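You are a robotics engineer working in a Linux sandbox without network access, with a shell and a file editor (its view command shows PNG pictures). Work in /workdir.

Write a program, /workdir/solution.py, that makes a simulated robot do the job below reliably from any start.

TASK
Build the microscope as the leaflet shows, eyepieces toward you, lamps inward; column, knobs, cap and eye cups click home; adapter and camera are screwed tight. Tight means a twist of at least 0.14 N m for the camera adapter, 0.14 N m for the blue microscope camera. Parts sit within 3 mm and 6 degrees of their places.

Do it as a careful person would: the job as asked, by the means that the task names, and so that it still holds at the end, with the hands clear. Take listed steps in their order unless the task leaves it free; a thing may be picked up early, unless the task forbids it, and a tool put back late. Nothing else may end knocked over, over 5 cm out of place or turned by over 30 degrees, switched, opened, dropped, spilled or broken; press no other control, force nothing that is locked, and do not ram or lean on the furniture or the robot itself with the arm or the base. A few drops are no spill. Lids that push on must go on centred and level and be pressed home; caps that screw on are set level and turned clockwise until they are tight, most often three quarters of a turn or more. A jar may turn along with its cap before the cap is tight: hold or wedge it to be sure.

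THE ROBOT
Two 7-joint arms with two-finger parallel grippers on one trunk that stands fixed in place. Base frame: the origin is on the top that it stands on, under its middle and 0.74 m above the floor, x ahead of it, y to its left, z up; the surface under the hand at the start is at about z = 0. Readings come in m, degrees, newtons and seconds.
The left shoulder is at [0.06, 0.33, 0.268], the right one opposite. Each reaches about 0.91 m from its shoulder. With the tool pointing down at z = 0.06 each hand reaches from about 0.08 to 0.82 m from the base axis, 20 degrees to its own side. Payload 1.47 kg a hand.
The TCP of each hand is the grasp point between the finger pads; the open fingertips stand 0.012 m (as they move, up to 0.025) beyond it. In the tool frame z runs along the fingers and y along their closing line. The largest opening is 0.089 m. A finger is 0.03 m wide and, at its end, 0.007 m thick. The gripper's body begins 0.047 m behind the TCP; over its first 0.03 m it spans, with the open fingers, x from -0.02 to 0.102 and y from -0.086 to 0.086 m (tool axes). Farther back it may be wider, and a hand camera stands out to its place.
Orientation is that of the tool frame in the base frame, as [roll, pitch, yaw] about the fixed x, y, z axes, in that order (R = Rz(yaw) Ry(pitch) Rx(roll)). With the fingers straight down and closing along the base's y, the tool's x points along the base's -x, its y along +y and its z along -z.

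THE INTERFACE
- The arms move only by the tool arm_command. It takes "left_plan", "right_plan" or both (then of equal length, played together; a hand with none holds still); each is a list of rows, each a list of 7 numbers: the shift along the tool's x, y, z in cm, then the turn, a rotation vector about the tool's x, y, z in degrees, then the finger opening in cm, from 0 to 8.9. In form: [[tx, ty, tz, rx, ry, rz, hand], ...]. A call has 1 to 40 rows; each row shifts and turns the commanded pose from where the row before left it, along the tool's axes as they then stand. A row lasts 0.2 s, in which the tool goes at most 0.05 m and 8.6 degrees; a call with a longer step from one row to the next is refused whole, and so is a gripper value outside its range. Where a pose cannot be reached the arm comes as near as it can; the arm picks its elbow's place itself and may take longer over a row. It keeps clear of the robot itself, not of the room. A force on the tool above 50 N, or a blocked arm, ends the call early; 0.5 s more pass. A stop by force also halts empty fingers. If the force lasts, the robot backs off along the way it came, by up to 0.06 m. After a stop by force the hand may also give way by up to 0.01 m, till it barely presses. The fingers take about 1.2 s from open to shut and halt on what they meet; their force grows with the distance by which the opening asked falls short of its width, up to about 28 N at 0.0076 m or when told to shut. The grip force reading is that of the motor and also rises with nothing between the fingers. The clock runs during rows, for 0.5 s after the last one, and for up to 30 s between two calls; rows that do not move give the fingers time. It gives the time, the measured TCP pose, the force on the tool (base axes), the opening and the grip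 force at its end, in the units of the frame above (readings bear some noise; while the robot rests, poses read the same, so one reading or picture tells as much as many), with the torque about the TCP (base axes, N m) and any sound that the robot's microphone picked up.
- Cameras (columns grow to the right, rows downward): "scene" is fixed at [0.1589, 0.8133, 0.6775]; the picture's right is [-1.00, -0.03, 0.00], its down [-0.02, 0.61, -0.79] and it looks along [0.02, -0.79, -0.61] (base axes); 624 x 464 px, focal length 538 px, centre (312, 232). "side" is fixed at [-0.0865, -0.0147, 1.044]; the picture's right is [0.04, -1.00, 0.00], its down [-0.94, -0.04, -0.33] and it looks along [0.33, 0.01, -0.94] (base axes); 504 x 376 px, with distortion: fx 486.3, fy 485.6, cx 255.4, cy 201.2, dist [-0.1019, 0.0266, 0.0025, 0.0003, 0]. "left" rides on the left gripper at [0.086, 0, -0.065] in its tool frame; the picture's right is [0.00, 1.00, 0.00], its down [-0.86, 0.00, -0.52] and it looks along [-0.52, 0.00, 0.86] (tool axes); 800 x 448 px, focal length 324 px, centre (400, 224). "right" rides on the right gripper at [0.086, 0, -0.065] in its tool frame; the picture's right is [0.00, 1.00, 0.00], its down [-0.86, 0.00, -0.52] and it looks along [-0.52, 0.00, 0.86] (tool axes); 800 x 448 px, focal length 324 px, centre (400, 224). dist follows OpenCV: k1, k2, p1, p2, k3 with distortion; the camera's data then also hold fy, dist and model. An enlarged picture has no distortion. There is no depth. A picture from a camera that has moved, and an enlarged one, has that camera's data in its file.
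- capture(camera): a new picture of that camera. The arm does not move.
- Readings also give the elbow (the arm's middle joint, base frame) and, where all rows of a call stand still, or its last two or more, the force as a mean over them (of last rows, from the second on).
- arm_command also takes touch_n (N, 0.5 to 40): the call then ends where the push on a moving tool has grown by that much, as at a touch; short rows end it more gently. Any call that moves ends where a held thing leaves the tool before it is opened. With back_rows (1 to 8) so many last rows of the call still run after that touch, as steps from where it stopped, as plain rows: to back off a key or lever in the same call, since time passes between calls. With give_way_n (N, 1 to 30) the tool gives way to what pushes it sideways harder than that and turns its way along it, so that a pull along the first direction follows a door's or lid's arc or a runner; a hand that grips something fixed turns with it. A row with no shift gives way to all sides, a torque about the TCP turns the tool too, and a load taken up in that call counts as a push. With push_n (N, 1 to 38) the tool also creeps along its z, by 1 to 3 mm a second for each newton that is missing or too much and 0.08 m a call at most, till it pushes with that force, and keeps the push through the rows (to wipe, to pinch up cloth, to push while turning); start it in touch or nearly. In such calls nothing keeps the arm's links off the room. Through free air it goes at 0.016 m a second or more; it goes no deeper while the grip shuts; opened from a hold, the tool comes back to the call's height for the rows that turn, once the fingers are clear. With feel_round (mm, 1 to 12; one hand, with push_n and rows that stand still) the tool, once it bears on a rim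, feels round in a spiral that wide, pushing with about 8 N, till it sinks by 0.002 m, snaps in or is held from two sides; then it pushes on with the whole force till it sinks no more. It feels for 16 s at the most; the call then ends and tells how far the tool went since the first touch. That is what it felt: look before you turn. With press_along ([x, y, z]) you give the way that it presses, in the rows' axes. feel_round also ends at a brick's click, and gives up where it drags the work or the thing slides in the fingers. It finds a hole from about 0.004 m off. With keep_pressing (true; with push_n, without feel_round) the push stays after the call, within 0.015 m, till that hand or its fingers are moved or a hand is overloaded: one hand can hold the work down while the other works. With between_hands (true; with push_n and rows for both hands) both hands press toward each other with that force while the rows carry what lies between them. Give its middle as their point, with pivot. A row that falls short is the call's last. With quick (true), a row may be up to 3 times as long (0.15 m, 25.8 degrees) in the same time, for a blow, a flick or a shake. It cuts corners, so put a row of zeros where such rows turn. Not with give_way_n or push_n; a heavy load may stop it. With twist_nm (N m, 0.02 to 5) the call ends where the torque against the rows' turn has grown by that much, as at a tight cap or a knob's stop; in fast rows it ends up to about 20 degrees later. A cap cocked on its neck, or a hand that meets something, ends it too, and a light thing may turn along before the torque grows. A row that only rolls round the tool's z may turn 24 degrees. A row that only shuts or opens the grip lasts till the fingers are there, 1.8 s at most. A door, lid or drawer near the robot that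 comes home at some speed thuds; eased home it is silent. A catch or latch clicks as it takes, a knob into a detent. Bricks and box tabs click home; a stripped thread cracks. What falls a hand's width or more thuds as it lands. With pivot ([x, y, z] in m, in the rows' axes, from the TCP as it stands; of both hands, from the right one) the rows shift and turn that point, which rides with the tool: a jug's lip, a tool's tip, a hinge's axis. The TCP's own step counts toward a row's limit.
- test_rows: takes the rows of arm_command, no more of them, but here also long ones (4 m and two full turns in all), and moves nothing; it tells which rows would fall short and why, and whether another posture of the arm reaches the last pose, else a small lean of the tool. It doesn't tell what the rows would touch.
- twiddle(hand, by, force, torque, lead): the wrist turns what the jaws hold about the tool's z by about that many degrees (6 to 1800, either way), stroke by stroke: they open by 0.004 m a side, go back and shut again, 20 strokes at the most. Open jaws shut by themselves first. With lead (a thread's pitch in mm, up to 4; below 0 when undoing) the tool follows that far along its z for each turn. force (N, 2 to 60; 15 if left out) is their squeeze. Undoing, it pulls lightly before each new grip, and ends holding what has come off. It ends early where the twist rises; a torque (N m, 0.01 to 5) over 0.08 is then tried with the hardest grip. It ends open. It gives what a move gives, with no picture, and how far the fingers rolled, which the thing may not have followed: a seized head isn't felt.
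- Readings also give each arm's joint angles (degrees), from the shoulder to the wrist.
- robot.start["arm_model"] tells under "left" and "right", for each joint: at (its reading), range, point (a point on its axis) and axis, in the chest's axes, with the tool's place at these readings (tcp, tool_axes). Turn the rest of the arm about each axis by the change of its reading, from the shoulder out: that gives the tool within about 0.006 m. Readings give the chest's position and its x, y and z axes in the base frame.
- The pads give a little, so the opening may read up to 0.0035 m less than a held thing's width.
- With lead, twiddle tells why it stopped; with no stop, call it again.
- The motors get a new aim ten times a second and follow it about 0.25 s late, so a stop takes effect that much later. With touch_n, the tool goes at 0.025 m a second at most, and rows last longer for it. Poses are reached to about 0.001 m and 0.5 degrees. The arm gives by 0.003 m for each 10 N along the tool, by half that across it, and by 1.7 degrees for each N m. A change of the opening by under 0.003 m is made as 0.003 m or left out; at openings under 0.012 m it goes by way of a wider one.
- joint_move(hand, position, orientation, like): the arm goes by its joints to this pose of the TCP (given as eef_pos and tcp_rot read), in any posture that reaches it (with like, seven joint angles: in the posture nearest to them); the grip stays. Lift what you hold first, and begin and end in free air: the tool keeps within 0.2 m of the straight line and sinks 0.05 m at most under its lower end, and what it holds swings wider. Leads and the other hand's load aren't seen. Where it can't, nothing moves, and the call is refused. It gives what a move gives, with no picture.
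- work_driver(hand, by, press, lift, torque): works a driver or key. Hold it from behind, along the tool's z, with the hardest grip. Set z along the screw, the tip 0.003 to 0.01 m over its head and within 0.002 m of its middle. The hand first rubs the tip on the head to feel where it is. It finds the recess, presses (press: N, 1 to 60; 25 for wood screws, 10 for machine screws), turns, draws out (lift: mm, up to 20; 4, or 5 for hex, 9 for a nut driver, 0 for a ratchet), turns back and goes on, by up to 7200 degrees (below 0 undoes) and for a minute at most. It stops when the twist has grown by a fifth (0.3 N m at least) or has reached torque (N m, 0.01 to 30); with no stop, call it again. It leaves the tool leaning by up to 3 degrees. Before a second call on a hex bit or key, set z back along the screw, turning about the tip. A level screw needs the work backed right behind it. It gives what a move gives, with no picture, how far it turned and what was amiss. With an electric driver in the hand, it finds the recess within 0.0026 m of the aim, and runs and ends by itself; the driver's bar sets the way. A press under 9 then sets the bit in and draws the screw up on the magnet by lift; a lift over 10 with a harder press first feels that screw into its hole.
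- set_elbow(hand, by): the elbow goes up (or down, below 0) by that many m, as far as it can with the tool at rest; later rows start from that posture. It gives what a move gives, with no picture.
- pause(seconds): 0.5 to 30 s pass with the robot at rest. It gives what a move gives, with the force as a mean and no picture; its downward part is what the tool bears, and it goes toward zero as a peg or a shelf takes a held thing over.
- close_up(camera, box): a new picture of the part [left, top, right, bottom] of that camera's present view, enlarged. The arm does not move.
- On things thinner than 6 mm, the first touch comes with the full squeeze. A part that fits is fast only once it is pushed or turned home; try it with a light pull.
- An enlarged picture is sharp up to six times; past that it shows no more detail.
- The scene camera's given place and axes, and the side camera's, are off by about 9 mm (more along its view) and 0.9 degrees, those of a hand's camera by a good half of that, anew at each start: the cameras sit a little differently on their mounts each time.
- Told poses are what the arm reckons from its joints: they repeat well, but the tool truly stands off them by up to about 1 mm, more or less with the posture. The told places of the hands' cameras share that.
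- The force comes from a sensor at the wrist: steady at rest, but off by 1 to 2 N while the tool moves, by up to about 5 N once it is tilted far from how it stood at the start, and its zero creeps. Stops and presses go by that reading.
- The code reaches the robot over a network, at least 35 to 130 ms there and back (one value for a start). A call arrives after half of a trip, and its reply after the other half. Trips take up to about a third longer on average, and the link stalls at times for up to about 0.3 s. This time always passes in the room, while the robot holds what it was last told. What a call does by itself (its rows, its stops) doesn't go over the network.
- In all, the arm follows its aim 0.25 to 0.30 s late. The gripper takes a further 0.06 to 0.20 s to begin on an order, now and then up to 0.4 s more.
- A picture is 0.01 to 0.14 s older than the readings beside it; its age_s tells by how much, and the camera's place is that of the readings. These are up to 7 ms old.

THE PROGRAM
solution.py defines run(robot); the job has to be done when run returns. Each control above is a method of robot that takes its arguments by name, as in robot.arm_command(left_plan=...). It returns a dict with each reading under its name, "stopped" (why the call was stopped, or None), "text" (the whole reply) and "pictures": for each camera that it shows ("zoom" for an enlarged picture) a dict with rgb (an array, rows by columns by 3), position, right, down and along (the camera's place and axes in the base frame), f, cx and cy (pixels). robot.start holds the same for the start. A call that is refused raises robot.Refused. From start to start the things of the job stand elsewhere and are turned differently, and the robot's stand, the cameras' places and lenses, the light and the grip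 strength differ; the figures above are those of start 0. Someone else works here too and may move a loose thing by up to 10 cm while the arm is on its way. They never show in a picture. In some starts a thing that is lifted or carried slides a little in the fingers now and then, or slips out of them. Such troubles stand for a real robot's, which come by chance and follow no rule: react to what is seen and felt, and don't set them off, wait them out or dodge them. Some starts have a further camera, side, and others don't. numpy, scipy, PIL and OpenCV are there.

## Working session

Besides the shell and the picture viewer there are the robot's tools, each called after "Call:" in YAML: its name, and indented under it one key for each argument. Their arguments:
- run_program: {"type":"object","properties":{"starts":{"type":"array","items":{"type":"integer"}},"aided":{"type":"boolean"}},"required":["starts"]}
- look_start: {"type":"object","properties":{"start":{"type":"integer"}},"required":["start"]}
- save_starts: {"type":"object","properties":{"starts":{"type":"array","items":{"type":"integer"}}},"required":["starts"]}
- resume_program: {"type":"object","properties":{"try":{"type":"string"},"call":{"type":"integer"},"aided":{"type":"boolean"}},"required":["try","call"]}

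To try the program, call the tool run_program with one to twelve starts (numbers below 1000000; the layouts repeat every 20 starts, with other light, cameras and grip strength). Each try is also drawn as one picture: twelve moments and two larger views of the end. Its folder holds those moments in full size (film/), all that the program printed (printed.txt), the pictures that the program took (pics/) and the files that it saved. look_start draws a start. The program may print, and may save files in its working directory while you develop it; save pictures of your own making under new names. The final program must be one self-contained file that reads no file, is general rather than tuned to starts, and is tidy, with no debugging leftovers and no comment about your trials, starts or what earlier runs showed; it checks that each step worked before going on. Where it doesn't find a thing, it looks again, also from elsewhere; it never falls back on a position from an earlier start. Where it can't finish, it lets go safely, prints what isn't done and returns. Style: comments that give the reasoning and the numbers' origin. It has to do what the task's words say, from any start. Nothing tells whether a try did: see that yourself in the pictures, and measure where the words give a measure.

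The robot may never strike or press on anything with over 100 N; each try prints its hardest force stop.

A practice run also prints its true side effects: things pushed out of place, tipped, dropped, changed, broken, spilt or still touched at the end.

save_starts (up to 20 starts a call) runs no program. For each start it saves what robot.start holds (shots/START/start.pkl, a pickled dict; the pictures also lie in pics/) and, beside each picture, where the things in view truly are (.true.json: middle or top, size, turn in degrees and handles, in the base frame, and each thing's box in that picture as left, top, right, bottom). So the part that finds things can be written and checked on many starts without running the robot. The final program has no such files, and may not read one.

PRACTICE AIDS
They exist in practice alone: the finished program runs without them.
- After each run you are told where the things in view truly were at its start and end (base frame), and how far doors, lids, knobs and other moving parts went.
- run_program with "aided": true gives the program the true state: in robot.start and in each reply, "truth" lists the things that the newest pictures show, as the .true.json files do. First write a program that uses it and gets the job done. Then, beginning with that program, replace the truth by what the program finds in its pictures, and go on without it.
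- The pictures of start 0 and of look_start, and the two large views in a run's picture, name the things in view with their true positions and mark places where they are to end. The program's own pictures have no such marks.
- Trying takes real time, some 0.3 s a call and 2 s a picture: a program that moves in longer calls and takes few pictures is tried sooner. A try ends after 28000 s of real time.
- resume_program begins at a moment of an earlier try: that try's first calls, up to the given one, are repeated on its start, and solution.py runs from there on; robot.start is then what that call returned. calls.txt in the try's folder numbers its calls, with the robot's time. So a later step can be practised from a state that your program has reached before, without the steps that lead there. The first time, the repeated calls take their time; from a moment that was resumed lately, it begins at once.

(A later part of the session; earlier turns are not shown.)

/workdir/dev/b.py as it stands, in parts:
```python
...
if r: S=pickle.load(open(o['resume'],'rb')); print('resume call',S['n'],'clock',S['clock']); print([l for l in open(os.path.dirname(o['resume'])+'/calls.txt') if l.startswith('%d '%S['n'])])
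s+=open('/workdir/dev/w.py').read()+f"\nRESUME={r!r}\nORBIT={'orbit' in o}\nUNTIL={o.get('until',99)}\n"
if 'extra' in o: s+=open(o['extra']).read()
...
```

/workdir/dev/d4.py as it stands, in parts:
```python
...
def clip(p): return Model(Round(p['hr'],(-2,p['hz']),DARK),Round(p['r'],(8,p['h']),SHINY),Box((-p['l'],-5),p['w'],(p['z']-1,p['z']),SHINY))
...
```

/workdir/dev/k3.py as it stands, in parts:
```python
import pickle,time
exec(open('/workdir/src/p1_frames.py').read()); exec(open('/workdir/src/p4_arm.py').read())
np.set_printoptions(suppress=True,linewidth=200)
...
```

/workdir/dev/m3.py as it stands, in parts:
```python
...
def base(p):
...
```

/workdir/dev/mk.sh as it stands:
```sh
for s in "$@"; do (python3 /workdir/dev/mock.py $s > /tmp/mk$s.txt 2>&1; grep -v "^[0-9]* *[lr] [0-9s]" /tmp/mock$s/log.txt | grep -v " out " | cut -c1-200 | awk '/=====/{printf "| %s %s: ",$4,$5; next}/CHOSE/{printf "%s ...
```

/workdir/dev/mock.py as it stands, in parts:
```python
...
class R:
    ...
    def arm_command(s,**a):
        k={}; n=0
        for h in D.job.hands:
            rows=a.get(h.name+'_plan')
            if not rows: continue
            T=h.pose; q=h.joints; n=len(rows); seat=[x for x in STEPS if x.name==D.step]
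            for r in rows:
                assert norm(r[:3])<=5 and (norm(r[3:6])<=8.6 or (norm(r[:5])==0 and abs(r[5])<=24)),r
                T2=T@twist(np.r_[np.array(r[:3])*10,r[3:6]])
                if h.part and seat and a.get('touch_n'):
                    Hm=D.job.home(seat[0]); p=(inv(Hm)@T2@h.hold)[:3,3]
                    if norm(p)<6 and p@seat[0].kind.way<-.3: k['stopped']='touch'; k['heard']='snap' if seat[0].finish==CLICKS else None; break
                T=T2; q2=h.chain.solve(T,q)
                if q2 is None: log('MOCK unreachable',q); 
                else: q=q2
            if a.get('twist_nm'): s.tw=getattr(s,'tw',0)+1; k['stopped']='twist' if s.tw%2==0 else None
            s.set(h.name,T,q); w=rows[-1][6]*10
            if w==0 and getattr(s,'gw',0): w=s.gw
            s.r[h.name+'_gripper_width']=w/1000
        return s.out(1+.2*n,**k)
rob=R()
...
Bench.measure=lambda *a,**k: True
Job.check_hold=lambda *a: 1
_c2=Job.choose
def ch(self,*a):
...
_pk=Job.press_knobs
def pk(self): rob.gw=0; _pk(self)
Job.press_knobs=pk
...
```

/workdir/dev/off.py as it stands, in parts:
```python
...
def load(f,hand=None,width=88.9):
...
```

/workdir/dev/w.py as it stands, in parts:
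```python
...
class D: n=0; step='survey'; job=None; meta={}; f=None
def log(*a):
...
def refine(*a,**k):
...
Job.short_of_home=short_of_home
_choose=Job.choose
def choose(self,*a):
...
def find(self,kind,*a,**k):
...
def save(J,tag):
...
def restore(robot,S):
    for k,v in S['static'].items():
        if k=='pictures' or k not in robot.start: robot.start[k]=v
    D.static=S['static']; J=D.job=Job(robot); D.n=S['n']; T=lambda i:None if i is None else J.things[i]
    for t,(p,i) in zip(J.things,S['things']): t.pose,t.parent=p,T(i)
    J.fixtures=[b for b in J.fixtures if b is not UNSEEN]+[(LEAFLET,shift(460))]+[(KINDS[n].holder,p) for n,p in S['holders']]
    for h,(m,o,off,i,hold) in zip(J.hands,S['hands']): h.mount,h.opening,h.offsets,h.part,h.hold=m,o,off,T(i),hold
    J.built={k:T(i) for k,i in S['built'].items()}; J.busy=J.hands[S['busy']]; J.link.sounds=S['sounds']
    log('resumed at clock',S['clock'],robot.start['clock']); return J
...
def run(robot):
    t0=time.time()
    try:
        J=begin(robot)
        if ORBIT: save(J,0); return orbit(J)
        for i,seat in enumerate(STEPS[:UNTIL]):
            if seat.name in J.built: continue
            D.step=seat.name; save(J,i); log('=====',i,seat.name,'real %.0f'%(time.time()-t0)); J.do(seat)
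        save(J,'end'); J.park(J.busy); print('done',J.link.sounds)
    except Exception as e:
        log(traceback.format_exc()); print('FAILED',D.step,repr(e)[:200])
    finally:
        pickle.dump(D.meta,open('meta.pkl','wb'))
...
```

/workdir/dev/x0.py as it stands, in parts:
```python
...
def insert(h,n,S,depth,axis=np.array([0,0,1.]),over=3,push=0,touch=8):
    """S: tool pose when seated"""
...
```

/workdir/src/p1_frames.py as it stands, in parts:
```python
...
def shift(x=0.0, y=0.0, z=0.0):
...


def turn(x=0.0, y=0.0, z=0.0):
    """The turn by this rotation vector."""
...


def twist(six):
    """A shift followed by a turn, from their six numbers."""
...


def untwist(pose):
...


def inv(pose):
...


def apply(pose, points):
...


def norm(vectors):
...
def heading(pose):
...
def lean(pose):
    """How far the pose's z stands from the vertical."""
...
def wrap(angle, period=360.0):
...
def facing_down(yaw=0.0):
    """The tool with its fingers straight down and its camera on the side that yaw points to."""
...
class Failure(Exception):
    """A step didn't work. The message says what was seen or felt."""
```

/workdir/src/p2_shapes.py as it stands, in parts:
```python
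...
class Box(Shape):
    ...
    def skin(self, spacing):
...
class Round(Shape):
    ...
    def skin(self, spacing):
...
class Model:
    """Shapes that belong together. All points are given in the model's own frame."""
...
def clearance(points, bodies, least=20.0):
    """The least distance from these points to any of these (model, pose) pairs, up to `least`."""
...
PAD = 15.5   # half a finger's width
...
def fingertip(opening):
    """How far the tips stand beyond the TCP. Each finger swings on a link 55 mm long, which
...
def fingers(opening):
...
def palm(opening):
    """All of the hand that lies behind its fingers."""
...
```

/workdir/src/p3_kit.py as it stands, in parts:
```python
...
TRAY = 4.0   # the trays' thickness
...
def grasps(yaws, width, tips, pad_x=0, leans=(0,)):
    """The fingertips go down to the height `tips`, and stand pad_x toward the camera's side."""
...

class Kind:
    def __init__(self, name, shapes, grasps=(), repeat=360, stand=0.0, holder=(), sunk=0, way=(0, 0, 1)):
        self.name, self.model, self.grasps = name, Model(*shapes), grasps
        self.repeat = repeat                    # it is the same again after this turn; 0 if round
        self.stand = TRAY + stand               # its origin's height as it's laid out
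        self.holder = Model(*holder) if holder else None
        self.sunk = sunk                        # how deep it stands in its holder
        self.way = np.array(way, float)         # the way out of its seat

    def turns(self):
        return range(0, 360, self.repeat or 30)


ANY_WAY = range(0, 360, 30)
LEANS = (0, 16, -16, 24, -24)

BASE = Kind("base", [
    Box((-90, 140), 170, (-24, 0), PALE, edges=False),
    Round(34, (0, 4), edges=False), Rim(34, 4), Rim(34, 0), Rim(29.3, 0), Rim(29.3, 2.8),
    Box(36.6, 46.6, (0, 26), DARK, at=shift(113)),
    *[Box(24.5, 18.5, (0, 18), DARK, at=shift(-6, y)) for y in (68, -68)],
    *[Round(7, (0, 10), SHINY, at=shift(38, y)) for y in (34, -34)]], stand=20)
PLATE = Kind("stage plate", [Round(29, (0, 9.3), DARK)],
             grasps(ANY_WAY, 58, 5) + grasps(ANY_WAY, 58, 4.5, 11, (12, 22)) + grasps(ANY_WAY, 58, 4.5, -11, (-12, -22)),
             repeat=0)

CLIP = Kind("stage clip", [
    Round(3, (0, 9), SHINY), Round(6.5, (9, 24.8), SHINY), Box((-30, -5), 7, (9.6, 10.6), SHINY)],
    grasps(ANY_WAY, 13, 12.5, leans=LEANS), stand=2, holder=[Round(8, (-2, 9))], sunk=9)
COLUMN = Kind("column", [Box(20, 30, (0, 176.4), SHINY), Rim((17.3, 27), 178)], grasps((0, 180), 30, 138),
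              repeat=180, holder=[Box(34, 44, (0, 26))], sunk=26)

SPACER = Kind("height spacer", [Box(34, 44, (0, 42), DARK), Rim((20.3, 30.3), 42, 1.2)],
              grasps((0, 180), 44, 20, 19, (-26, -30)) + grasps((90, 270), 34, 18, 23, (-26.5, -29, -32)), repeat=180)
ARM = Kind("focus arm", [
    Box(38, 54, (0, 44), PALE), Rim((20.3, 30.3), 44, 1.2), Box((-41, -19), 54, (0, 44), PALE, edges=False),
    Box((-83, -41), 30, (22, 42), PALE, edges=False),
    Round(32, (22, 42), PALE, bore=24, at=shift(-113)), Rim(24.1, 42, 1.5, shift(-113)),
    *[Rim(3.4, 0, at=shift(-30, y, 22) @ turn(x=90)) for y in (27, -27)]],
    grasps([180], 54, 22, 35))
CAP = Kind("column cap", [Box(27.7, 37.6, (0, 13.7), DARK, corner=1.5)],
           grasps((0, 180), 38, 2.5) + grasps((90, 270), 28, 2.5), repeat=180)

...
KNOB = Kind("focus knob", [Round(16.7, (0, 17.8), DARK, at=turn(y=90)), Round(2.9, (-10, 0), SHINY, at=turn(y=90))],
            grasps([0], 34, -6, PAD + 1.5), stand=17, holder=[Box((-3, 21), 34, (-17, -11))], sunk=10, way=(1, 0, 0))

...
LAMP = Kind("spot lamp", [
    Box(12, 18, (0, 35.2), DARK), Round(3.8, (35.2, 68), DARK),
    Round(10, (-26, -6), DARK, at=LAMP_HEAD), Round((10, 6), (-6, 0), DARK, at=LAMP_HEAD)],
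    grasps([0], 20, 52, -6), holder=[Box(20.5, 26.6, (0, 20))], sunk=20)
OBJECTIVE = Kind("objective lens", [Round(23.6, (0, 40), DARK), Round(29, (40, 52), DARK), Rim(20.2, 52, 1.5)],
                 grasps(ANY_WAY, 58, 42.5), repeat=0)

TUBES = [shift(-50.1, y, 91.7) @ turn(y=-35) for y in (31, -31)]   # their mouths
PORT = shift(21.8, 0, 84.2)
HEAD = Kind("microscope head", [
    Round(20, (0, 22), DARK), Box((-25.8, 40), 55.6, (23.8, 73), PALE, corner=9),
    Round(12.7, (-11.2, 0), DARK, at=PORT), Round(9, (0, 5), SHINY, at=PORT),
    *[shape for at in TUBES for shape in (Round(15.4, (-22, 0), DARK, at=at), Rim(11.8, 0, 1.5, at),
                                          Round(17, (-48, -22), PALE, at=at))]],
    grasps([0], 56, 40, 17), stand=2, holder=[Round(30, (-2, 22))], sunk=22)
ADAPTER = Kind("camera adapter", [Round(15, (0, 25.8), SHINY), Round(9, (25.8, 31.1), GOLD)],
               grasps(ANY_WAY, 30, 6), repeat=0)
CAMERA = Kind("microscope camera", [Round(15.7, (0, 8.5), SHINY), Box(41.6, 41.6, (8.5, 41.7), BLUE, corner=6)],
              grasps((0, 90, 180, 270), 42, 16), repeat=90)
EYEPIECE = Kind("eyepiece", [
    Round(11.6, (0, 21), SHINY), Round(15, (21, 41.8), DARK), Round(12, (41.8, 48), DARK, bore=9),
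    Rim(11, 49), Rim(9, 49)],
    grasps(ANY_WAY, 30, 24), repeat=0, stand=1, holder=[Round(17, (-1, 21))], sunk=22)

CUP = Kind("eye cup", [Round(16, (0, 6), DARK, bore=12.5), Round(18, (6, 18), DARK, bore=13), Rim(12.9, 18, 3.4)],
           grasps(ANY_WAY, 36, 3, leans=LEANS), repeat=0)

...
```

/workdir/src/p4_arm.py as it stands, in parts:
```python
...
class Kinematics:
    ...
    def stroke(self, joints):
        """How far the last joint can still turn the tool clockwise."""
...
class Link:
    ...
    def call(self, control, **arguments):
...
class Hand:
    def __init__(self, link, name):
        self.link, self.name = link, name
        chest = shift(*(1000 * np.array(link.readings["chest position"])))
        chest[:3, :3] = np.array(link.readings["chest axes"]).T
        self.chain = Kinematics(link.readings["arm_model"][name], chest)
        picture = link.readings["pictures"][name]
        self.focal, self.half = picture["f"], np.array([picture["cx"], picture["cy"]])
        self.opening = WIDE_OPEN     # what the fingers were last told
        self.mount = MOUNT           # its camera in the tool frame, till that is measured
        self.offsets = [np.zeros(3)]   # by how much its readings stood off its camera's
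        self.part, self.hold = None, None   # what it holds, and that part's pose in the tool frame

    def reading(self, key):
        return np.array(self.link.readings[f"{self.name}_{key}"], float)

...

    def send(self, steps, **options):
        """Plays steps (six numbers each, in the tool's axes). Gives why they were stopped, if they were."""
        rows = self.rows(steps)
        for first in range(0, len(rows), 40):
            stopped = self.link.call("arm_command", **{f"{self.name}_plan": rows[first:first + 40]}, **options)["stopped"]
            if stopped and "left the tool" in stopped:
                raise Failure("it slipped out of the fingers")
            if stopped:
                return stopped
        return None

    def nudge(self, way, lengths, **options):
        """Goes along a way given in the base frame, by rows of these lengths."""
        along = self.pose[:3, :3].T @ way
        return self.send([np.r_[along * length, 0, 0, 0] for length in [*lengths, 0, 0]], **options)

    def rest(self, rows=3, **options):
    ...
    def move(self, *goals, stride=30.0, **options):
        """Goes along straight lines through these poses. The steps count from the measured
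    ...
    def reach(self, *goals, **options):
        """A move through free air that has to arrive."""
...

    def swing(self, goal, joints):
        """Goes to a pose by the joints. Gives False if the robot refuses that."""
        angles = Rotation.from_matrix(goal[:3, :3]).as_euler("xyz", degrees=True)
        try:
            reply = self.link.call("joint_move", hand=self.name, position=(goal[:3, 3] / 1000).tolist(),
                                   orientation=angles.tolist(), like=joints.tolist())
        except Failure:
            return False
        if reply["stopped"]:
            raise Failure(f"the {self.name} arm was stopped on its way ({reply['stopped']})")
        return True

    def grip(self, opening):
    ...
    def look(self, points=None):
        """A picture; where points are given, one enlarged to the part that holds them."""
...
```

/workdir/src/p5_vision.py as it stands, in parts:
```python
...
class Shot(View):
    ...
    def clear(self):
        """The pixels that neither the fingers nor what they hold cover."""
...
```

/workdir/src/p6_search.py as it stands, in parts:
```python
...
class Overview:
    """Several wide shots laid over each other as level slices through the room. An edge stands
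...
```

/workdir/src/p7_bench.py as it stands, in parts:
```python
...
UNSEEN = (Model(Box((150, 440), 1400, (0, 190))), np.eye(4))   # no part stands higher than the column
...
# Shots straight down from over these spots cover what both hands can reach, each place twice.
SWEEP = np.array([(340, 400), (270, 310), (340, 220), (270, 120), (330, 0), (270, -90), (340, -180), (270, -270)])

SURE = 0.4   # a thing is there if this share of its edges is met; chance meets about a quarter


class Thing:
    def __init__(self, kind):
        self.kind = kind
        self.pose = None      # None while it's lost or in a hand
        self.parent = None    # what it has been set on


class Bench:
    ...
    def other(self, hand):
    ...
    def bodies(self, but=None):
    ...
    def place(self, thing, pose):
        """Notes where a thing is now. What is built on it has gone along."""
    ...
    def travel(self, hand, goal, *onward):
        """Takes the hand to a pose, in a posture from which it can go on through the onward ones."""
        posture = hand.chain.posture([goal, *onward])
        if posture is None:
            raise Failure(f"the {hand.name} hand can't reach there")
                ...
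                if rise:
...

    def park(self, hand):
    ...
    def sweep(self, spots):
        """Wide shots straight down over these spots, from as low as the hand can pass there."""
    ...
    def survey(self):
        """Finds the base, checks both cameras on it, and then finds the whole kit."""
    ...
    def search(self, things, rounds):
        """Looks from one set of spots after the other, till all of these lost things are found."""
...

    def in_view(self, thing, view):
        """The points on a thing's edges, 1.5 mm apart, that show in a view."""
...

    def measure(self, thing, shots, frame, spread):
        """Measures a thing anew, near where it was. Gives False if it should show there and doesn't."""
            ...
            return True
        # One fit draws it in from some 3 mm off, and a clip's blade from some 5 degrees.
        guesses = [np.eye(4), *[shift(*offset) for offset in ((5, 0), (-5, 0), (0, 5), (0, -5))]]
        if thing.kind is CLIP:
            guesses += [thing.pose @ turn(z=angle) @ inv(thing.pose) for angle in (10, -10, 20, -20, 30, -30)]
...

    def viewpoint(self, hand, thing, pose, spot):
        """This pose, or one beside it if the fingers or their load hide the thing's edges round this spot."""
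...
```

View /workdir/pics/a.png

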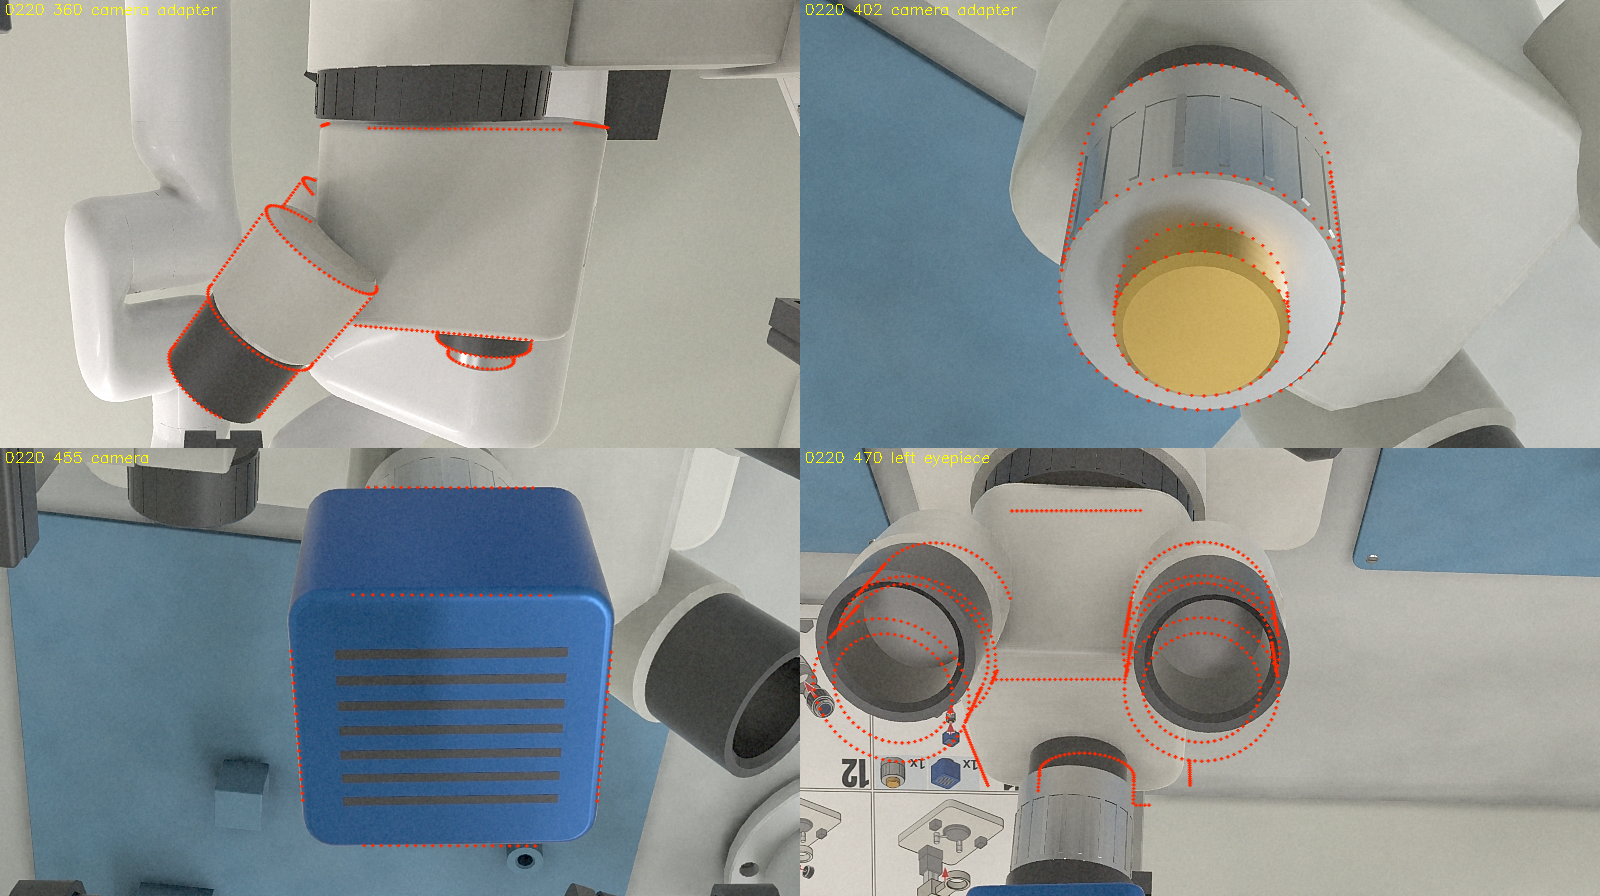

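```bash
cd /workdir; cp -r src /tmp/src_old; cat > src/p8_job.py <<'E'


# ----------------------------------------------------------------------------------------
# The job.
# ----------------------------------------------------------------------------------------

RESTS, CLICKS, SCREWS, WAITS = range(4)   # how a part is made fast; a knob waits for its fellow


class Seat:
    """Where a part belongs: `at` in the frame of what it's `on`. It goes in by `depth`."""

    def __init__(self, name, kind, on, at, depth, finish=RESTS):
        self.name, self.kind, self.on, self.at, self.depth, self.finish = name, kind, on, at, depth, finish


SIDES = (("left", 1), ("right", -1))
# The loaded stand bears little more pull toward the robot before its column unclicks, so
# what goes into the tubes is aimed a little toward the column.
BACKWARD = 0.5
STEPS = [
    Seat("stage plate", PLATE, "base", shift(), 4),
    *[Seat(f"{side} clip", CLIP, "base", shift(38, 34 * y, 1) @ turn(z=35 * y), 9) for side, y in SIDES[::-1]],
    Seat("column", COLUMN, "base", shift(113), 26, CLICKS),
    Seat("spacer", SPACER, "column", shift(z=26), 152),
    Seat("focus arm", ARM, "column", shift(z=68), 110),
    *[Seat(f"{side} knob", KNOB, "focus arm", shift(-30, 27.5 * y, 22) @ turn(z=90 * y), 9.5, WAITS) for side, y in SIDES],
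    Seat("column cap", CAP, "column", shift(z=170), 8, CLICKS),
    *[Seat(f"{side} lamp", LAMP, "base", shift(-6, 68 * y) @ turn(z=90 * y), 18) for side, y in SIDES],
    Seat("objective", OBJECTIVE, "focus arm", shift(-113, 0, 2), 40),
    Seat("head", HEAD, "objective", shift(z=30), 22),
    Seat("camera adapter", ADAPTER, "head", PORT, 6, SCREWS),
    Seat("camera", CAMERA, "camera adapter", shift(z=26), 6, SCREWS),
    *[Seat(f"{side} eyepiece", EYEPIECE, "head", TUBES[side] @ shift(BACKWARD, 0, -21), 21) for side, _ in SIDES],
    *[Seat(f"{side} eye cup", CUP, f"{side} eyepiece", shift(BACKWARD, 0, 42), 7, CLICKS) for side, _ in SIDES],
]
SEATS = {seat.name: seat for seat in STEPS}

SPARE = 14     # the fingers open this much wider than what they take
TIGHT = 0.2    # N m: the task's 0.14, and three times the noise of the torque reading
TRIES = 7
UP = np.array([0.0, 0.0, 1.0])


class Job(Bench):
    def __init__(self, robot):
        super().__init__(robot)
        self.built = {"base": self.base}
        self.busy = self.hands[0]   # the hand that isn't parked
        self.barred = []            # hands and grasps that led nowhere in this step
        self.doubts = []            # what couldn't be made sure of
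        self.unheard = 0            # clicks that were given up on

    def home(self, seat):
        """The pose of a seat, as its parent was last seen."""
        return self.built[seat.on].pose @ seat.at

    # --- Choosing a grasp ---

    def choose(self, parts, seat, grasps):
        """Which of these parts to take, with which hand and grasp, and how to turn it in its seat:
        the choice with most room at both ends, the easiest postures and the least change of hands."""
        kind, options, known = seat.kind, [], {}
        bulk = {width: (np.vstack([fingers(width + SPARE).skin(5), fingers(width).skin(5)]), palm(width + SPARE).skin(10))
                for width in {grasp.width for grasp in grasps}}

        def once(work, label, tool, *more):
            key = label, *np.round(tool[:3].ravel(), 1)
            if key not in known:
                known[key] = work(tool, *more)
            return known[key]

        def crowding(tool, part, pose, width):
            tips, back = bulk[width]
            room = min(clearance(apply(shift(*(pose[:3, 2] * rise)) @ tool, np.vstack([tips, back])), self.bodies(part))
                       for rise in (0, 40))
            room = min(room, clearance(apply(tool, back), [(kind.model, pose)]), apply(tool, back)[:, 2].min() - TRAY)
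            return max(0, (10 - room) / 3) ** 2 + 50 * (room < 0)

        def posture(tool, hand, approach):
            return hand.chain.posture([shift(*approach) @ tool, tool])

        for part, grasp, angle in itertools.product(parts, grasps, kind.turns()):
            pose = self.home(seat) @ turn(z=angle) @ shift(*kind.way)   # it may drop the last millimetre
            start, end = part.pose @ grasp.tool, pose @ grasp.tool
            cost = (once(crowding, "start", start, part, part.pose, grasp.width)
                    + once(crowding, "end", end, part, pose, grasp.width)
                    + (grasp.lean / 15) ** 2 + 0.3 * (wrap(heading(start) - heading(end)) / 180) ** 2)
            options.append((cost, part, grasp, angle, start, end))

        best = (np.inf,)
        outward = self.home(seat)[:3, :3] @ (kind.way * (seat.depth + 20) + 70 * UP)
        hands = self.hands[1:] if seat.finish == SCREWS else self.hands   # the left one has to wedge
        for cost, part, grasp, angle, start, end in sorted(options, key=lambda option: option[0]):
            for hand in hands if cost < best[0] else ():
                first = once(posture, hand.name + " start", start, hand, 100 * part.pose[:3, 2])
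                last = first and once(posture, hand.name + " end", end, hand, outward)
                if last:
                    across = max(0, -hand.chain.side * start[1, 3]) / 60   # the other arm may be in the way
                    total = (cost + first[0] + last[0] + across ** 2 + 0.5 * (hand is not self.busy)
                             + 10 * self.barred.count((hand, grasp)))
                    if seat.finish == SCREWS:   # the first stroke should be a long one
                        total += 8 * (1 - hand.chain.stroke(last[1][-1]) / 350) ** 2
                    if total < best[0]:
                        best = total, part, hand, grasp, angle
        if best[0] >= 50:
            raise Failure("there's no room to take it or to set it in")
        return best[1:]

    # --- Taking a part ---

    def sees(self, part, shots):
        """Measures a part that the hand is coming to. Unless it stands flat it may lean a little."""
        tilt = 0.7 if part.kind.holder or part.seat else 0.05
        return self.measure(part, shots, shift(*part.pose[:3, 3]), (3, 3, 0.7, tilt, tilt, 4))

    def come_over(self, hand, part, grasp, opening):
        """Brings the hand over a part and looks at it. Gives the shot, if the part is still there."""
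        self.park(self.other(hand))
        self.busy = hand
        hand.withdraw()
        hand.grip(opening)
        self.travel(hand, part.pose @ shift(z=70) @ grasp.tool, part.pose @ grasp.tool)
        hand.way_out = [hand.pose]
        shot = hand.look(apply(part.pose, part.kind.model.skin(10)))
        return shot if self.sees(part, [shot]) else None

    def take(self, seat):
        """Takes a part for this seat. It's looked at from above and again between the fingers,
        since someone may have moved it meanwhile."""
        parts = [thing for thing in self.things if thing.kind is seat.kind and thing.parent is None]
        for part in parts:
            if part.pose is None:
                self.find_again(part)
        parts = [part for part in parts if part.seat is seat] or parts   # one that sits wrong is in the way
        part, hand, grasp, angle = self.choose(parts, seat, seat.kind.grasps)
        self.barred.append((hand, grasp))

        far = self.come_over(hand, part, grasp, grasp.width + SPARE)
        if far:
            stopped = hand.move(part.pose @ shift(z=55) @ grasp.tool, part.pose @ grasp.tool, stride=5, touch_n=6)
            near = hand.look(apply(part.pose, part.kind.model.skin(10)))
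        if not (far and self.sees(part, [near]) and self.sees(part, [far, near])):
            self.barred.pop()
            part.lose(part.pose)
            raise Failure("it isn't where it was seen")
        if stopped:
            raise Failure("the hand met something on its way down")
        if norm((inv(hand.pose) @ part.pose @ grasp.tool)[:3, 3]) > 1.2:
            hand.reach(part.pose @ grasp.tool, stride=2)

        hand.grip(part.kind.squeezed)
        if not -5 < hand.width - grasp.width < 3:
            width = hand.width
            hand.grip(grasp.width + SPARE)
            part.lose(part.pose)
            raise Failure(f"the fingers closed to {width:.0f} mm instead of {grasp.width:.0f}")
        # The pads centre it and square it, but leave it as it is along their faces.
        hand.hold = twist(untwist(inv(hand.pose) @ part.pose @ grasp.tool) * (1, 0, 1, 0, 1, 0)) @ inv(grasp.tool)
        if part.seat:
            way, length = part.pose[:3, :3] @ part.kind.way, seat.depth
        else:
            way, length, part.source = UP, part.kind.sunk, part.pose
        hand.part, part.pose, part.seat, part.turned, part.misses = part, None, None, angle, 0
        if hand.nudge(way, [4] * (int(length / 4) + 2), touch_n=25):
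            self.let_go(hand)
            raise Failure("it doesn't come away")
        hand.way_out = []

    def check_hold(self, hand, shot):
        """Measures how the part lies between the pads, where it can only slide and swing."""
        model, pose = hand.part.kind.model, shot.tool @ hand.hold
        best, met = refine(model, pose, [shot], shot.tool, (0.4, 0.3, 0.4, 0.2, 0.5, 0.2), reaches=(2, 1, 0.5, 0.5))
        for swung, slid in itertools.product((0, 10, -10), (0, 4, 8, 12)):
            if met > 0.85:
                break
            guess = shift(z=-slid) @ shot.tool @ turn(y=swung) @ hand.hold
            found, found_met = refine(model, guess, [shot], shot.tool, (2, 0.3, 3, 0.3, 6, 0.3))
            if found_met > met + 0.1:
                best, met = found, found_met
        hand.hold = inv(shot.tool) @ best

    def let_go(self, hand):
        """Opens the fingers and backs away from what they held."""
        part = hand.part
        part.pose = hand.pose @ hand.hold
        hand.part = None
        hand.grip(hand.width + SPARE - 2 + (3 if part.kind.squeezed else 0))
        hand.way_out = [shift(*(part.pose[:3, 2] * max(70, part.seat.depth if part.seat else 0))) @ hand.pose]
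        hand.withdraw()

    # --- Setting it in ---

    def sees_parent(self, seat, shots):
        """Measures what the seat is on. The base lies flat, but the stand bends under its load."""
        parent = self.built[seat.on]
        mouth = self.home(seat) @ shift(*(seat.kind.way * seat.depth))
        spread = (3, 3, 0.7, 0.1, 0.1, 1) if parent is self.base else (2, 2, 1, 0.7, 0.7, 0.7)
        return self.measure(parent, shots, shift(*mouth[:3, 3]), spread)

    def put(self, hand, seat):
        """Carries the part to its seat, sets it in, makes it fast and lets go of it."""
        part, kind = hand.part, seat.kind

        def tool(out, up=0):
            return self.home(seat) @ turn(z=part.turned) @ shift(*(kind.way * out + up * UP)) @ inv(hand.hold)

        def about_mouth():
            return apply(self.home(seat), kind.way * seat.depth + 40 * np.array([*np.eye(3), *-np.eye(3)]))

        if seat.finish == SCREWS:
            self.wedge(self.other(hand))
        else:
            self.park(self.other(hand))
        # The steep view from far tells where the seat is, and the slanted one from near how high.
        above = tool(seat.depth + 20, 70)
        self.travel(hand, self.viewpoint(hand, self.built[seat.on], above, about_mouth().mean(0)), above, tool(0))
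        shots = [hand.look(about_mouth())]
        if not self.sees_parent(seat, shots):
            self.find_stand()
            raise Failure(f"the {seat.on} isn't where it was")
        hand.reach(tool(seat.depth + 20, 65))
        hand.way_out = [hand.pose]
        hand.reach(tool(seat.depth + 20, 40), tool(seat.depth + 18), stride=5, touch_n=6)
        shots.append(hand.look([*about_mouth(), *apply(hand.pose @ hand.hold, kind.model.skin(10))]))
        self.sees_parent(seat, shots)
        self.check_hold(hand, shots[-1])
        # Each move ends up to 1 mm off, so the next takes up what the last one missed.
        hand.reach(tool(seat.depth + 10), stride=3, touch_n=5)
        hand.way_out.insert(0, hand.pose)
        hand.move(tool(seat.depth + 3.5), stride=2, touch_n=5)

        way = self.home(seat)[:3, :3] @ kind.way
        if seat.finish == SCREWS:
            self.screw(hand, way)
        else:
            self.slide_in(hand, self.home(seat), way, seat.depth, kind.slack)
        if seat.finish == CLICKS:
            self.push(hand, -way, kind.clicks_at, 1)

        part.seat = seat
        self.let_go(hand)
        # A part that is the same again after a turn is noted as if it stood like its seat.
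        turned = heading(inv(self.home(seat)) @ part.pose)
        part.pose = part.pose @ turn(z=(wrap(turned, kind.repeat) if kind.repeat else 0) - turned)
        if seat.finish == SCREWS:   # the fingers took it anew at each stroke
            part.pose[:3, 3] = self.home(seat)[:3, 3]
        part.parent, self.built[seat.name] = self.built[seat.on], part
        self.other(hand).withdraw()

    def slide_in(self, hand, home, way, depth, slack):
        """Lowers the part till it bears, and feels round where that is too early. The arm follows
        a quarter of a second late, so it creeps wherever a touch is to be expected."""
        def short():
            return ((hand.pose @ hand.hold)[:3, 3] - home[:3, 3]) @ way

        gentle = hand.part.kind.gentle
        for touch in (gentle, gentle + 1, gentle + 3):
            out, rows = short(), []
            while out > -6:
                rows.append(4 if 9 < out < depth - 4 else 1)
                out -= rows[-1]
            hand.nudge(-way, rows, touch_n=touch)
            if short() < slack:
                return
            if short() > depth - 4:
                hand.rest(push_n=gentle, feel_round=4, press_along=(hand.pose[:3, :3].T @ -way).tolist())
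        if short() >= slack:
            raise Failure(f"it sticks {short():.0f} mm short of home")

    def put_back(self, hand):
        """Sets the part down where it was taken."""
        part = hand.part
        tool = part.source @ inv(hand.hold)
        self.travel(hand, shift(z=part.kind.sunk + 40) @ tool, tool)
        hand.way_out = [hand.pose]
        hand.reach(shift(z=part.kind.sunk + 4) @ tool, stride=4, touch_n=6)
        self.slide_in(hand, part.source, UP, part.kind.sunk, 3)
        self.let_go(hand)

    # --- Making it fast ---

    def unclicked(self):
        """How many of the joints that click have not been heard to, or have been heard to come undone."""
        finishes = [SEATS[name].finish for name in self.built if name in SEATS]
        due = finishes.count(CLICKS) + 2 * (finishes.count(WAITS) == 2)
        return due - self.link.sounds.count("snap") + self.link.sounds.count("pop") - self.unheard

    def push(self, hand, way, forces, coming=0):
        """Presses harder and harder till all is heard to be clicked, with so many clicks coming
        besides. After each stop the hand eases off by itself."""
        for force in forces:
            if self.unclicked() + coming <= 0:
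                return
            hand.nudge(way, [1] * int(4 + 0.7 * force), touch_n=force)   # arm and stand give 0.6 mm a newton

    def press(self, seat):
        """Presses a part that sits in its seat home, with the fingertips."""
        part, hand, grasp, _ = self.choose([self.built[seat.name]], seat, seat.kind.presses)
        self.come_over(hand, part, grasp, grasp.width)
        hand.reach(part.pose @ shift(z=10) @ grasp.tool, stride=5, touch_n=6)
        hand.move(part.pose @ shift(z=-4) @ grasp.tool, stride=1, touch_n=3)
        self.push(hand, -part.pose[:3, 2], [force + 4 for force in seat.kind.clicks_at])
        hand.withdraw()

    def press_knobs(self):
        """Presses both knobs home at once. Pressed from one side, the base would slide away, so
        each hand's shut fingers lean on one knob's face and the two pushes are kept alike."""
        knobs = [self.built[f"{hand.name} knob"] for hand in self.hands]
        ways = [-knob.pose[:3, 0] for knob in knobs]

        def tool(knob, out, up=0):
            return (knob.pose @ shift(17.5 + out, 0, up) @ facing_down() @ turn(y=-30)
                    @ shift(PAD, 0, -fingertip(0)))

        def advance(*steps):
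            self.link.call("arm_command", **{
                f"{hand.name}_plan": hand.rows([np.r_[hand.pose[:3, :3].T @ way * length, 0, 0, 0] for length in lengths])
                for hand, way, lengths in zip(self.hands, ways, steps)})

        for hand, knob in sorted(zip(self.hands, knobs), key=lambda pair: pair[0] is not self.busy):
            hand.grip(0)
            self.travel(hand, tool(knob, 50, 40), tool(knob, 0))
            hand.way_out = [tool(knob, 35)]
        for hand, knob, way in zip(self.hands, knobs, ways):
            hand.reach(tool(knob, 8))
            hand.nudge(way, [1] * 14, touch_n=2)
        for _ in range(30):
            pushes = np.array([-hand.force @ way for hand, way in zip(self.hands, ways)])
            if self.unclicked() <= 0 or pushes.max() > 32:
                break
            advance(*[(step, 0, 0) for step in 0.8 + np.clip(0.15 * (pushes[::-1] - pushes), -0.8, 0.8)])
        advance(*[[-2] * 10] * 2)
        for hand in self.hands:
            hand.withdraw()

    def secure(self, seat):
        """Presses what may not be clicked till all is: this step's part, then the column, then the knobs."""
        top = SEATS["column cap" if "column cap" in self.built else "column"]
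        suspects = [seat] if seat.finish in (CLICKS, WAITS) else []
        suspects += [top, SEATS["right knob"]]
        for suspect in suspects:
            if self.unclicked() > 0 and suspect.name in self.built:
                self.press_knobs() if suspect.finish == WAITS else self.press(suspect)
        if self.unclicked() > 0:
            self.doubts.append(f"a click is missing since the {seat.name}")
        self.unheard += self.unclicked()

    def head_turn(self):
        """How far the head is turned from where it belongs, anticlockwise."""
        return heading(inv(self.built["focus arm"].pose) @ self.built["head"].pose)

    def wedge(self, hand):
        """Stands shut fingers beside the tube on this hand's side, where that belongs. The head sits
        loose in the objective: this turns it straight, and keeps it from turning along with a screw.
        The hand lies nearly level, under the circle that the other one's camera sweeps."""
        head, side = self.built["head"], hand.chain.side

        def tool(back):
            straight = head.pose @ turn(z=-self.head_turn())
            pose = (straight @ shift(*apply(TUBES[hand.name], (0, 15.4 * side, -7))) @ facing_down(75 * side)
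                    @ turn(y=-78) @ shift(PAD, 0, -fingertip(0)))
            return pose @ shift(z=clearance(apply(pose, fingers(0).skin(2)), [(HEAD.model, straight)]) - back)

        def outward():
            return max(0, -side * self.head_turn())   # a degree moves the tube by about 1 mm

        hand.withdraw()
        hand.grip(0)
        self.travel(hand, tool(50 + outward()), tool(0))
        hand.way_out = [hand.pose]
        self.measure(head, [hand.look(apply(head.pose, HEAD.model.skin(10)))], head.pose, (1.5, 1.5, 1.5, 0.5, 0.5, 3))
        hand.reach(tool(12 + outward()), stride=5, touch_n=3)
        if not hand.move(tool(-0.3), stride=1.5, touch_n=5):
            self.place(head, head.pose @ turn(z=side * outward()))

    def screw(self, hand, way):
        """Sets the part on its thread and turns it, stroke by stroke, till it's tight. The wrist
        gives way meanwhile, or the least offset from the thread's axis would rock the stand."""
        def roll(step, count, **options):
            return hand.send([(0, 0, 0, 0, 0, step)] * int(count), **options)

        hand.rest()
        idle = hand.reading("moment") @ way
        hand.nudge(-way, [1] * 14, touch_n=2.5)
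        height, turned = hand.pose[2, 3], 0
        for _ in range(12):
            if hand.chain.stroke(hand.joints) < 70:
                back, pose = 90 * int((hand.chain.stroke(-hand.joints) - 10) / 90), hand.pose
                hand.grip(1.3 * hand.width + 8)   # clear of a square's corners
                roll(-22.5, back / 22.5)
                hand.reach(shift(z=height - 1.5 - pose[2, 3]) @ pose @ turn(z=-back))
                hand.grip(0)
            ahead = hand.chain.stroke(hand.joints)
            # Running down takes about 0.04 N m; then the twist rises by 0.015 N m a degree.
            stopped = roll(4, (ahead - 40) / 4, push_n=1.5, give_way_n=1.5, twist_nm=0.08)
            turned += ahead - hand.chain.stroke(hand.joints)
            for _ in range(12 if stopped else 0):
                roll(1, 2)
                if hand.reading("moment") @ way - idle > TIGHT:
                    if turned > 250:
                        return
                    roll(-6, turned / 6 + 5)
                    raise Failure("it jams at the start of its thread")
        raise Failure("it doesn't get tight")

    # --- Checking, and trying again ---

    def misfit(self, seat, shots):
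        """What these shots show to be wrong with a part in its seat. The limits are the task's
        3 mm and 6 degrees, less what a measurement may be off."""
        part = self.built[seat.name]
        pose = part.pose
        self.sees_parent(seat, shots)
        part.pose = pose
        if not self.measure(part, shots, pose, (1, 1, 1, 0.7, 0.7, 3)):
            return "isn't to be seen in its place"
        error = inv(self.home(seat)) @ part.pose
        off = norm(apply(error, seat.kind.model.middle) - seat.kind.model.middle)
        if seat.kind in (CLIP, LAMP) and abs(heading(error)) > 3.5:
            return f"is turned by {heading(error):.0f} degrees"
        if off > 2.6 and seat.finish != SCREWS or off > 4 or lean(error) > 4:
            return f"sits {off:.1f} mm and {lean(error):.0f} degrees off"
        return None

    def confirm(self, hand, seat):
        """Looks at the part now that the fingers are off it, and from the side too if it seems wrong."""
        part, shots = self.built[seat.name], []
        around = apply(part.pose, part.kind.model.middle + (part.kind.model.radius + 12) * np.array([*np.eye(3), *-np.eye(3)]))
        start = hand.pose
        for aside in (0, 50, -50):
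            pose = start @ shift(0, aside, -abs(aside) / 2)
            if aside:
                if not hand.chain.posture([start, pose]) or clearance(apply(pose, self.bulk(hand)), self.bodies()) < 15:
                    continue
                hand.reach(pose)
            shots.append(hand.look(around))
            wrong = self.misfit(seat, shots)
            if not wrong or aside:
                return wrong
        return wrong

    def straighten_head(self):
        """Eyepieces and cups go in off the head's axis and may have turned it."""
        for _ in range(3):
            if abs(self.head_turn()) < 3:
                return
            hand = self.hands[int(self.head_turn() > 0)]
            self.park(self.other(hand))
            self.busy = hand
            self.wedge(hand)
            hand.withdraw()
            head = self.built["head"]
            self.measure(head, [hand.look(apply(head.pose, HEAD.model.skin(10)))], head.pose, (1, 1, 1, 0.3, 0.3, 3))

    def find_stand(self):
        """Finds the base again, and with it all that is built on it."""
        self.fixtures.append(UNSEEN)
        try:
            shots = self.sweep(spots_round(self.base.pose))
        finally:
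            self.fixtures.pop()
        if not self.measure(self.base, shots, self.base.pose, (3, 3, 0.5, 0.01, 0.01, 2)):
            for pose in Overview(shots).find(BASE, [shift(z=BASE.stand)], []):
                self.place(self.base, pose)

    def recover(self):
        """Brings both hands into free air. A part that has missed its seat twice is put back,
        to be taken in another way."""
        for hand in (self.busy, self.other(self.busy)):
            part = hand.part
            if part and (hand.slipped or hand.width < 3):
                part.lose(hand.pose)
                hand.part, hand.slipped = None, False
            try:
                hand.withdraw()
                if hand.part:
                    part.misses += 1
                    if part.misses >= 2:
                        self.put_back(hand)
            except Failure as failure:
                print(f"While backing out: {failure}.")

    def do(self, seat):
        """One step of the leaflet, tried again where it goes wrong."""
        self.barred.clear()
        retaken = 0
        for _ in range(TRIES):
            try:
                if seat.name not in self.built:
                    if not self.busy.part:
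                        self.take(seat)
                    self.put(self.busy, seat)
                    wrong = self.confirm(self.busy, seat)
                    if wrong and seat.finish == RESTS and retaken < 2:
                        retaken += 1
                        self.built.pop(seat.name).parent = None
                        raise Failure(f"it {wrong}")
                    if wrong:
                        self.doubts.append(f"the {seat.name} {wrong}")
                self.secure(seat)
                if "head" in self.built:
                    self.straighten_head()
                return
            except Failure as failure:
                print(f"The {seat.name}: {failure}.")
                self.recover()
        raise Failure(f"the {seat.name} couldn't be fitted in {TRIES} tries")

    def clear_hands(self):
        """Puts down what is still held, and takes both hands away."""
        for hand in (self.busy, self.other(self.busy)):
            try:
                if hand.part:
                    self.put_back(hand)
                self.park(hand)
            except Failure as failure:
                print(f"The {hand.name} hand stays where it is: {failure}.")


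def run(robot):
    job = Job(robot)
    try:
        job.survey()
        for seat in STEPS:
            job.do(seat)
    except Failure as failure:
        print(f"Stopping: {failure}.")
    job.clear_hands()
    undone = [seat.name for seat in STEPS if seat.name not in job.built]
    print(f"Not done: {', '.join(undone)}." if undone else "All parts are fitted.")
    for doubt in job.doubts:
        print(f"Not sure: {doubt}.")
E
python3 - <<'E'
p='/workdir/src/p3_kit.py'; s=open(p).read()
old=s[s.index('class Kind:'):s.index('    def turns(self)')]
new='''class Kind:
    def __init__(self, name, shapes, grasps=(), repeat=360, stand=0.0, holder=(), sunk=0, way=(0, 0, 1),
                 squeezed=0, gentle=8, slack=1.8, clicks_at=(), presses=()):
        self.name, self.model, self.grasps = name, Model(*shapes), grasps
        self.repeat = repeat                    # it is the same again after this turn; 0 if round
        self.stand = TRAY + stand               # its origin's height as it's laid out
        self.holder = Model(*holder) if holder else None
        self.sunk = sunk                        # how deep it stands in its holder
        self.way = np.array(way, float)         # the way out of its seat
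        self.squeezed = squeezed                # what the fingers are told to shut to
        self.gentle = gentle                    # the push, in N, with which it's slid into its seat
        self.slack = slack                      # it may be let go, or clicked, so far short of home
        self.clicks_at = clicks_at              # the pushes that are tried to click it
        self.presses = presses                  # how the fingertips can stand on it for that

'''
s=s.replace(old,new)
s=s.replace("(-12, -22)),\n             repeat=0)","(-12, -22)),\n             repeat=0, slack=2.8)")
s=s.replace("repeat=180, holder=[Box(34, 44, (0, 26))], sunk=26)","repeat=180, holder=[Box(34, 44, (0, 26))], sunk=26, slack=3.5, clicks_at=(22, 27), presses=grasps(ANY_WAY, 0, 178))")
s=s.replace("grasps((90, 270), 28, 2.5), repeat=180)","grasps((90, 270), 28, 2.5), repeat=180,\n           slack=4.5, clicks_at=(24, 32), presses=grasps(ANY_WAY, 0, 13.7))")
s=s.replace("sunk=10, way=(1, 0, 0))","sunk=10, way=(1, 0, 0),\n            gentle=5, slack=3)")
s=s.replace("TUBES = [shift(-50.1, y, 91.7) @ turn(y=-35) for y in (31, -31)]","TUBES = {side: shift(-50.1, y, 91.7) @ turn(y=-35) for side, y in ((\"left\", 31), (\"right\", -31))}")
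s=s.replace("for at in TUBES for shape","for at in TUBES.values() for shape")
s=s.replace("holder=[Round(17, (-1, 21))], sunk=22)","holder=[Round(17, (-1, 21))], sunk=22, gentle=4)")
s=s.replace("grasps(ANY_WAY, 36, 3, leans=LEANS), repeat=0)","grasps(ANY_WAY, 36, 3, leans=LEANS), repeat=0,\n           squeezed=33, gentle=3, slack=4, clicks_at=(8, 12, 17), presses=grasps(ANY_WAY, 22, 18))")
open(p,'w').write(s)

p='/workdir/src/p4_arm.py'; s=open(p).read()
s=s.replace('''        self.part, self.hold = None, None   # what it holds, and that part's pose in the tool frame
''','''        self.part, self.hold = None, None   # what it holds, and that part's pose in the tool frame
        self.slipped = False
        self.way_out = []            # the poses that lead back out of a narrow place
''')
old=s[s.index('    def send(self'):s.index('    def nudge(')]
new='''    def outcome(self, reply):
        """Why a move was stopped, if it was."""
        stopped = reply["stopped"]
        if self.part and stopped and "left the tool" in stopped:
            self.slipped = True
            raise Failure("it slipped out of the fingers")
        return stopped

    def send(self, steps, **options):
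        """Plays steps (six numbers each, in the tool's axes). Gives why they were stopped, if they were."""
        rows = self.rows(steps)
        for first in range(0, len(rows), 40):
            stopped = self.outcome(self.link.call("arm_command", **{f"{self.name}_plan": rows[first:first + 40]}, **options))
            if stopped:
                return stopped
        return None

'''
s=s.replace(old,new)
s=s.replace('''        if reply["stopped"]:
            raise Failure(f"the {self.name} arm was stopped''','''        if self.outcome(reply):
            raise Failure(f"the {self.name} arm was stopped''')
s=s.replace('''    def swing(self''','''    def withdraw(self):
        """Goes back out into free air; warily while it holds something, which may have stuck."""
        while self.way_out:
            self.reach(self.way_out[0], **({"stride": 4, "touch_n": 15} if self.part else {}))
            del self.way_out[0]

    def swing(self''')
open(p,'w').write(s)

p='/workdir/src/p7_bench.py'; s=open(p).read()
s=s.replace('''        self.parent = None    # what it has been set on
''','''        self.last = None      # where it was lost
        self.source = None    # where it was taken from
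        self.seat = None      # the seat that it has been left in, well or badly
        self.parent = None    # what it has been built on
        self.turned = 0       # how it is to be turned in its seat
        self.misses = 0       # how often it has missed that since it was taken

    def lose(self, last):
        self.pose, self.seat, self.last = None, None, last
''')
s=s.replace('''SURE = 0.4 ''','''

def spots_round(pose):
    return np.clip(pose[:2, 3] + np.array([(40, -70), (-40, 0), (40, 70)]), (230, -300), (400, 450))


SURE = 0.4 ''')
s=s.replace("(270, -270)])\n\n\n\ndef","(270, -270)])\n\n\ndef")
s=s.replace('''        posture = hand.chain.posture([goal, *onward])
        if posture is None:''','''        hand.withdraw()
        posture = hand.chain.posture([goal, *onward])
        if posture is None:''')
s=s.replace('''    def in_view(self''','''    def find_again(self, thing):
        """Searches for a thing that isn't where it was: nearby first, and then everywhere."""
        self.search([thing], [spots_round(thing.last), SWEEP, SWEEP + 40])

    def in_view(self''')
s=s.replace('''        # One fit draws it in from some 3 mm off, and a clip's blade from some 5 degrees.''','''        # One fit draws it in from some 3 mm or 5 degrees off. Clips and head turn freely in their seats.''')
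s=s.replace("if thing.kind is CLIP:","if thing.kind in (CLIP, HEAD):")
open(p,'w').write(s)

p='/workdir/dev/w.py'; s=open(p).read()
old=s[s.index('_soh='):s.index('_choose=')]
new='''_si=Job.slide_in
def slide_in(self,hand,home,*a):
    log('   in  off',(inv(home)@hand.pose@hand.hold)[:3,3])
    try: return _si(self,hand,home,*a)
    finally: log('   out off',(inv(home)@hand.pose@hand.hold)[:3,3])
Job.slide_in=slide_in
_mf=Job.misfit
def misfit(self,seat,shots):
    r=_mf(self,seat,shots); log('FIT',r,untwist(inv(self.home(seat))@self.built[seat.name].pose),'head %.1f'%self.head_turn() if 'head' in self.built else ''); return r
Job.misfit=misfit
_print=print
def print(*a,**k):
    if 'file' not in k: log('PRINT',*a)
    _print(*a,**k)
'''
s=s.replace(old,new)
s=s.replace("    J.built={k:T(i)","    for k,i in S['built'].items(): J.things[i].seat=SEATS.get(k)\n    J.built={k:T(i)")
s=s.replace("save(J,'end'); J.park(J.busy); print('done',J.link.sounds)","save(J,'end'); J.clear_hands(); print('done',J.link.sounds,J.doubts)")
open(p,'w').write(s)
p='/workdir/dev/mock.py'; s=open(p).read()
s=s.replace("Job.check_hold=lambda *a: 1","Job.check_hold=lambda *a: 1\nJob.screw=lambda *a: 0")
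s=s.replace("            if w==0 and getattr","            if w in(0,33) and getattr")
s=s.replace("def pk(self): rob.gw=0; _pk(self)","def pk(self): rob.gw=0; self.link.sounds+=['snap']*2; _pk(self)")
s=s.replace("k['heard']='snap' if seat[0].finish==CLICKS else None","k['heard']='snap' if seat[0].finish==CLICKS and D.job.unclicked()==0 else None")
open(p,'w').write(s)
E
python3 dev/b.py; bash dev/mk.sh 0 3 | cut -c1-1500 | grep -v "FIT None\| off \["
```

```text
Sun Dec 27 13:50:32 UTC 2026
done ['snap', 'snap', 'snap', 'snap', 'snap', 'snap'] []
929.9000000000008 346
346 PRINT done ['snap', 'snap', 'snap', 'snap', 'snap', 'snap'] []
346 PRINT 929.9000000000008 346

done ['snap', 'snap', 'snap', 'snap', 'snap', 'snap'] []
919.0000000000007 343
343 PRINT done ['snap', 'snap', 'snap', 'snap', 'snap', 'snap'] []
343 PRINT 919.0000000000007 343
```

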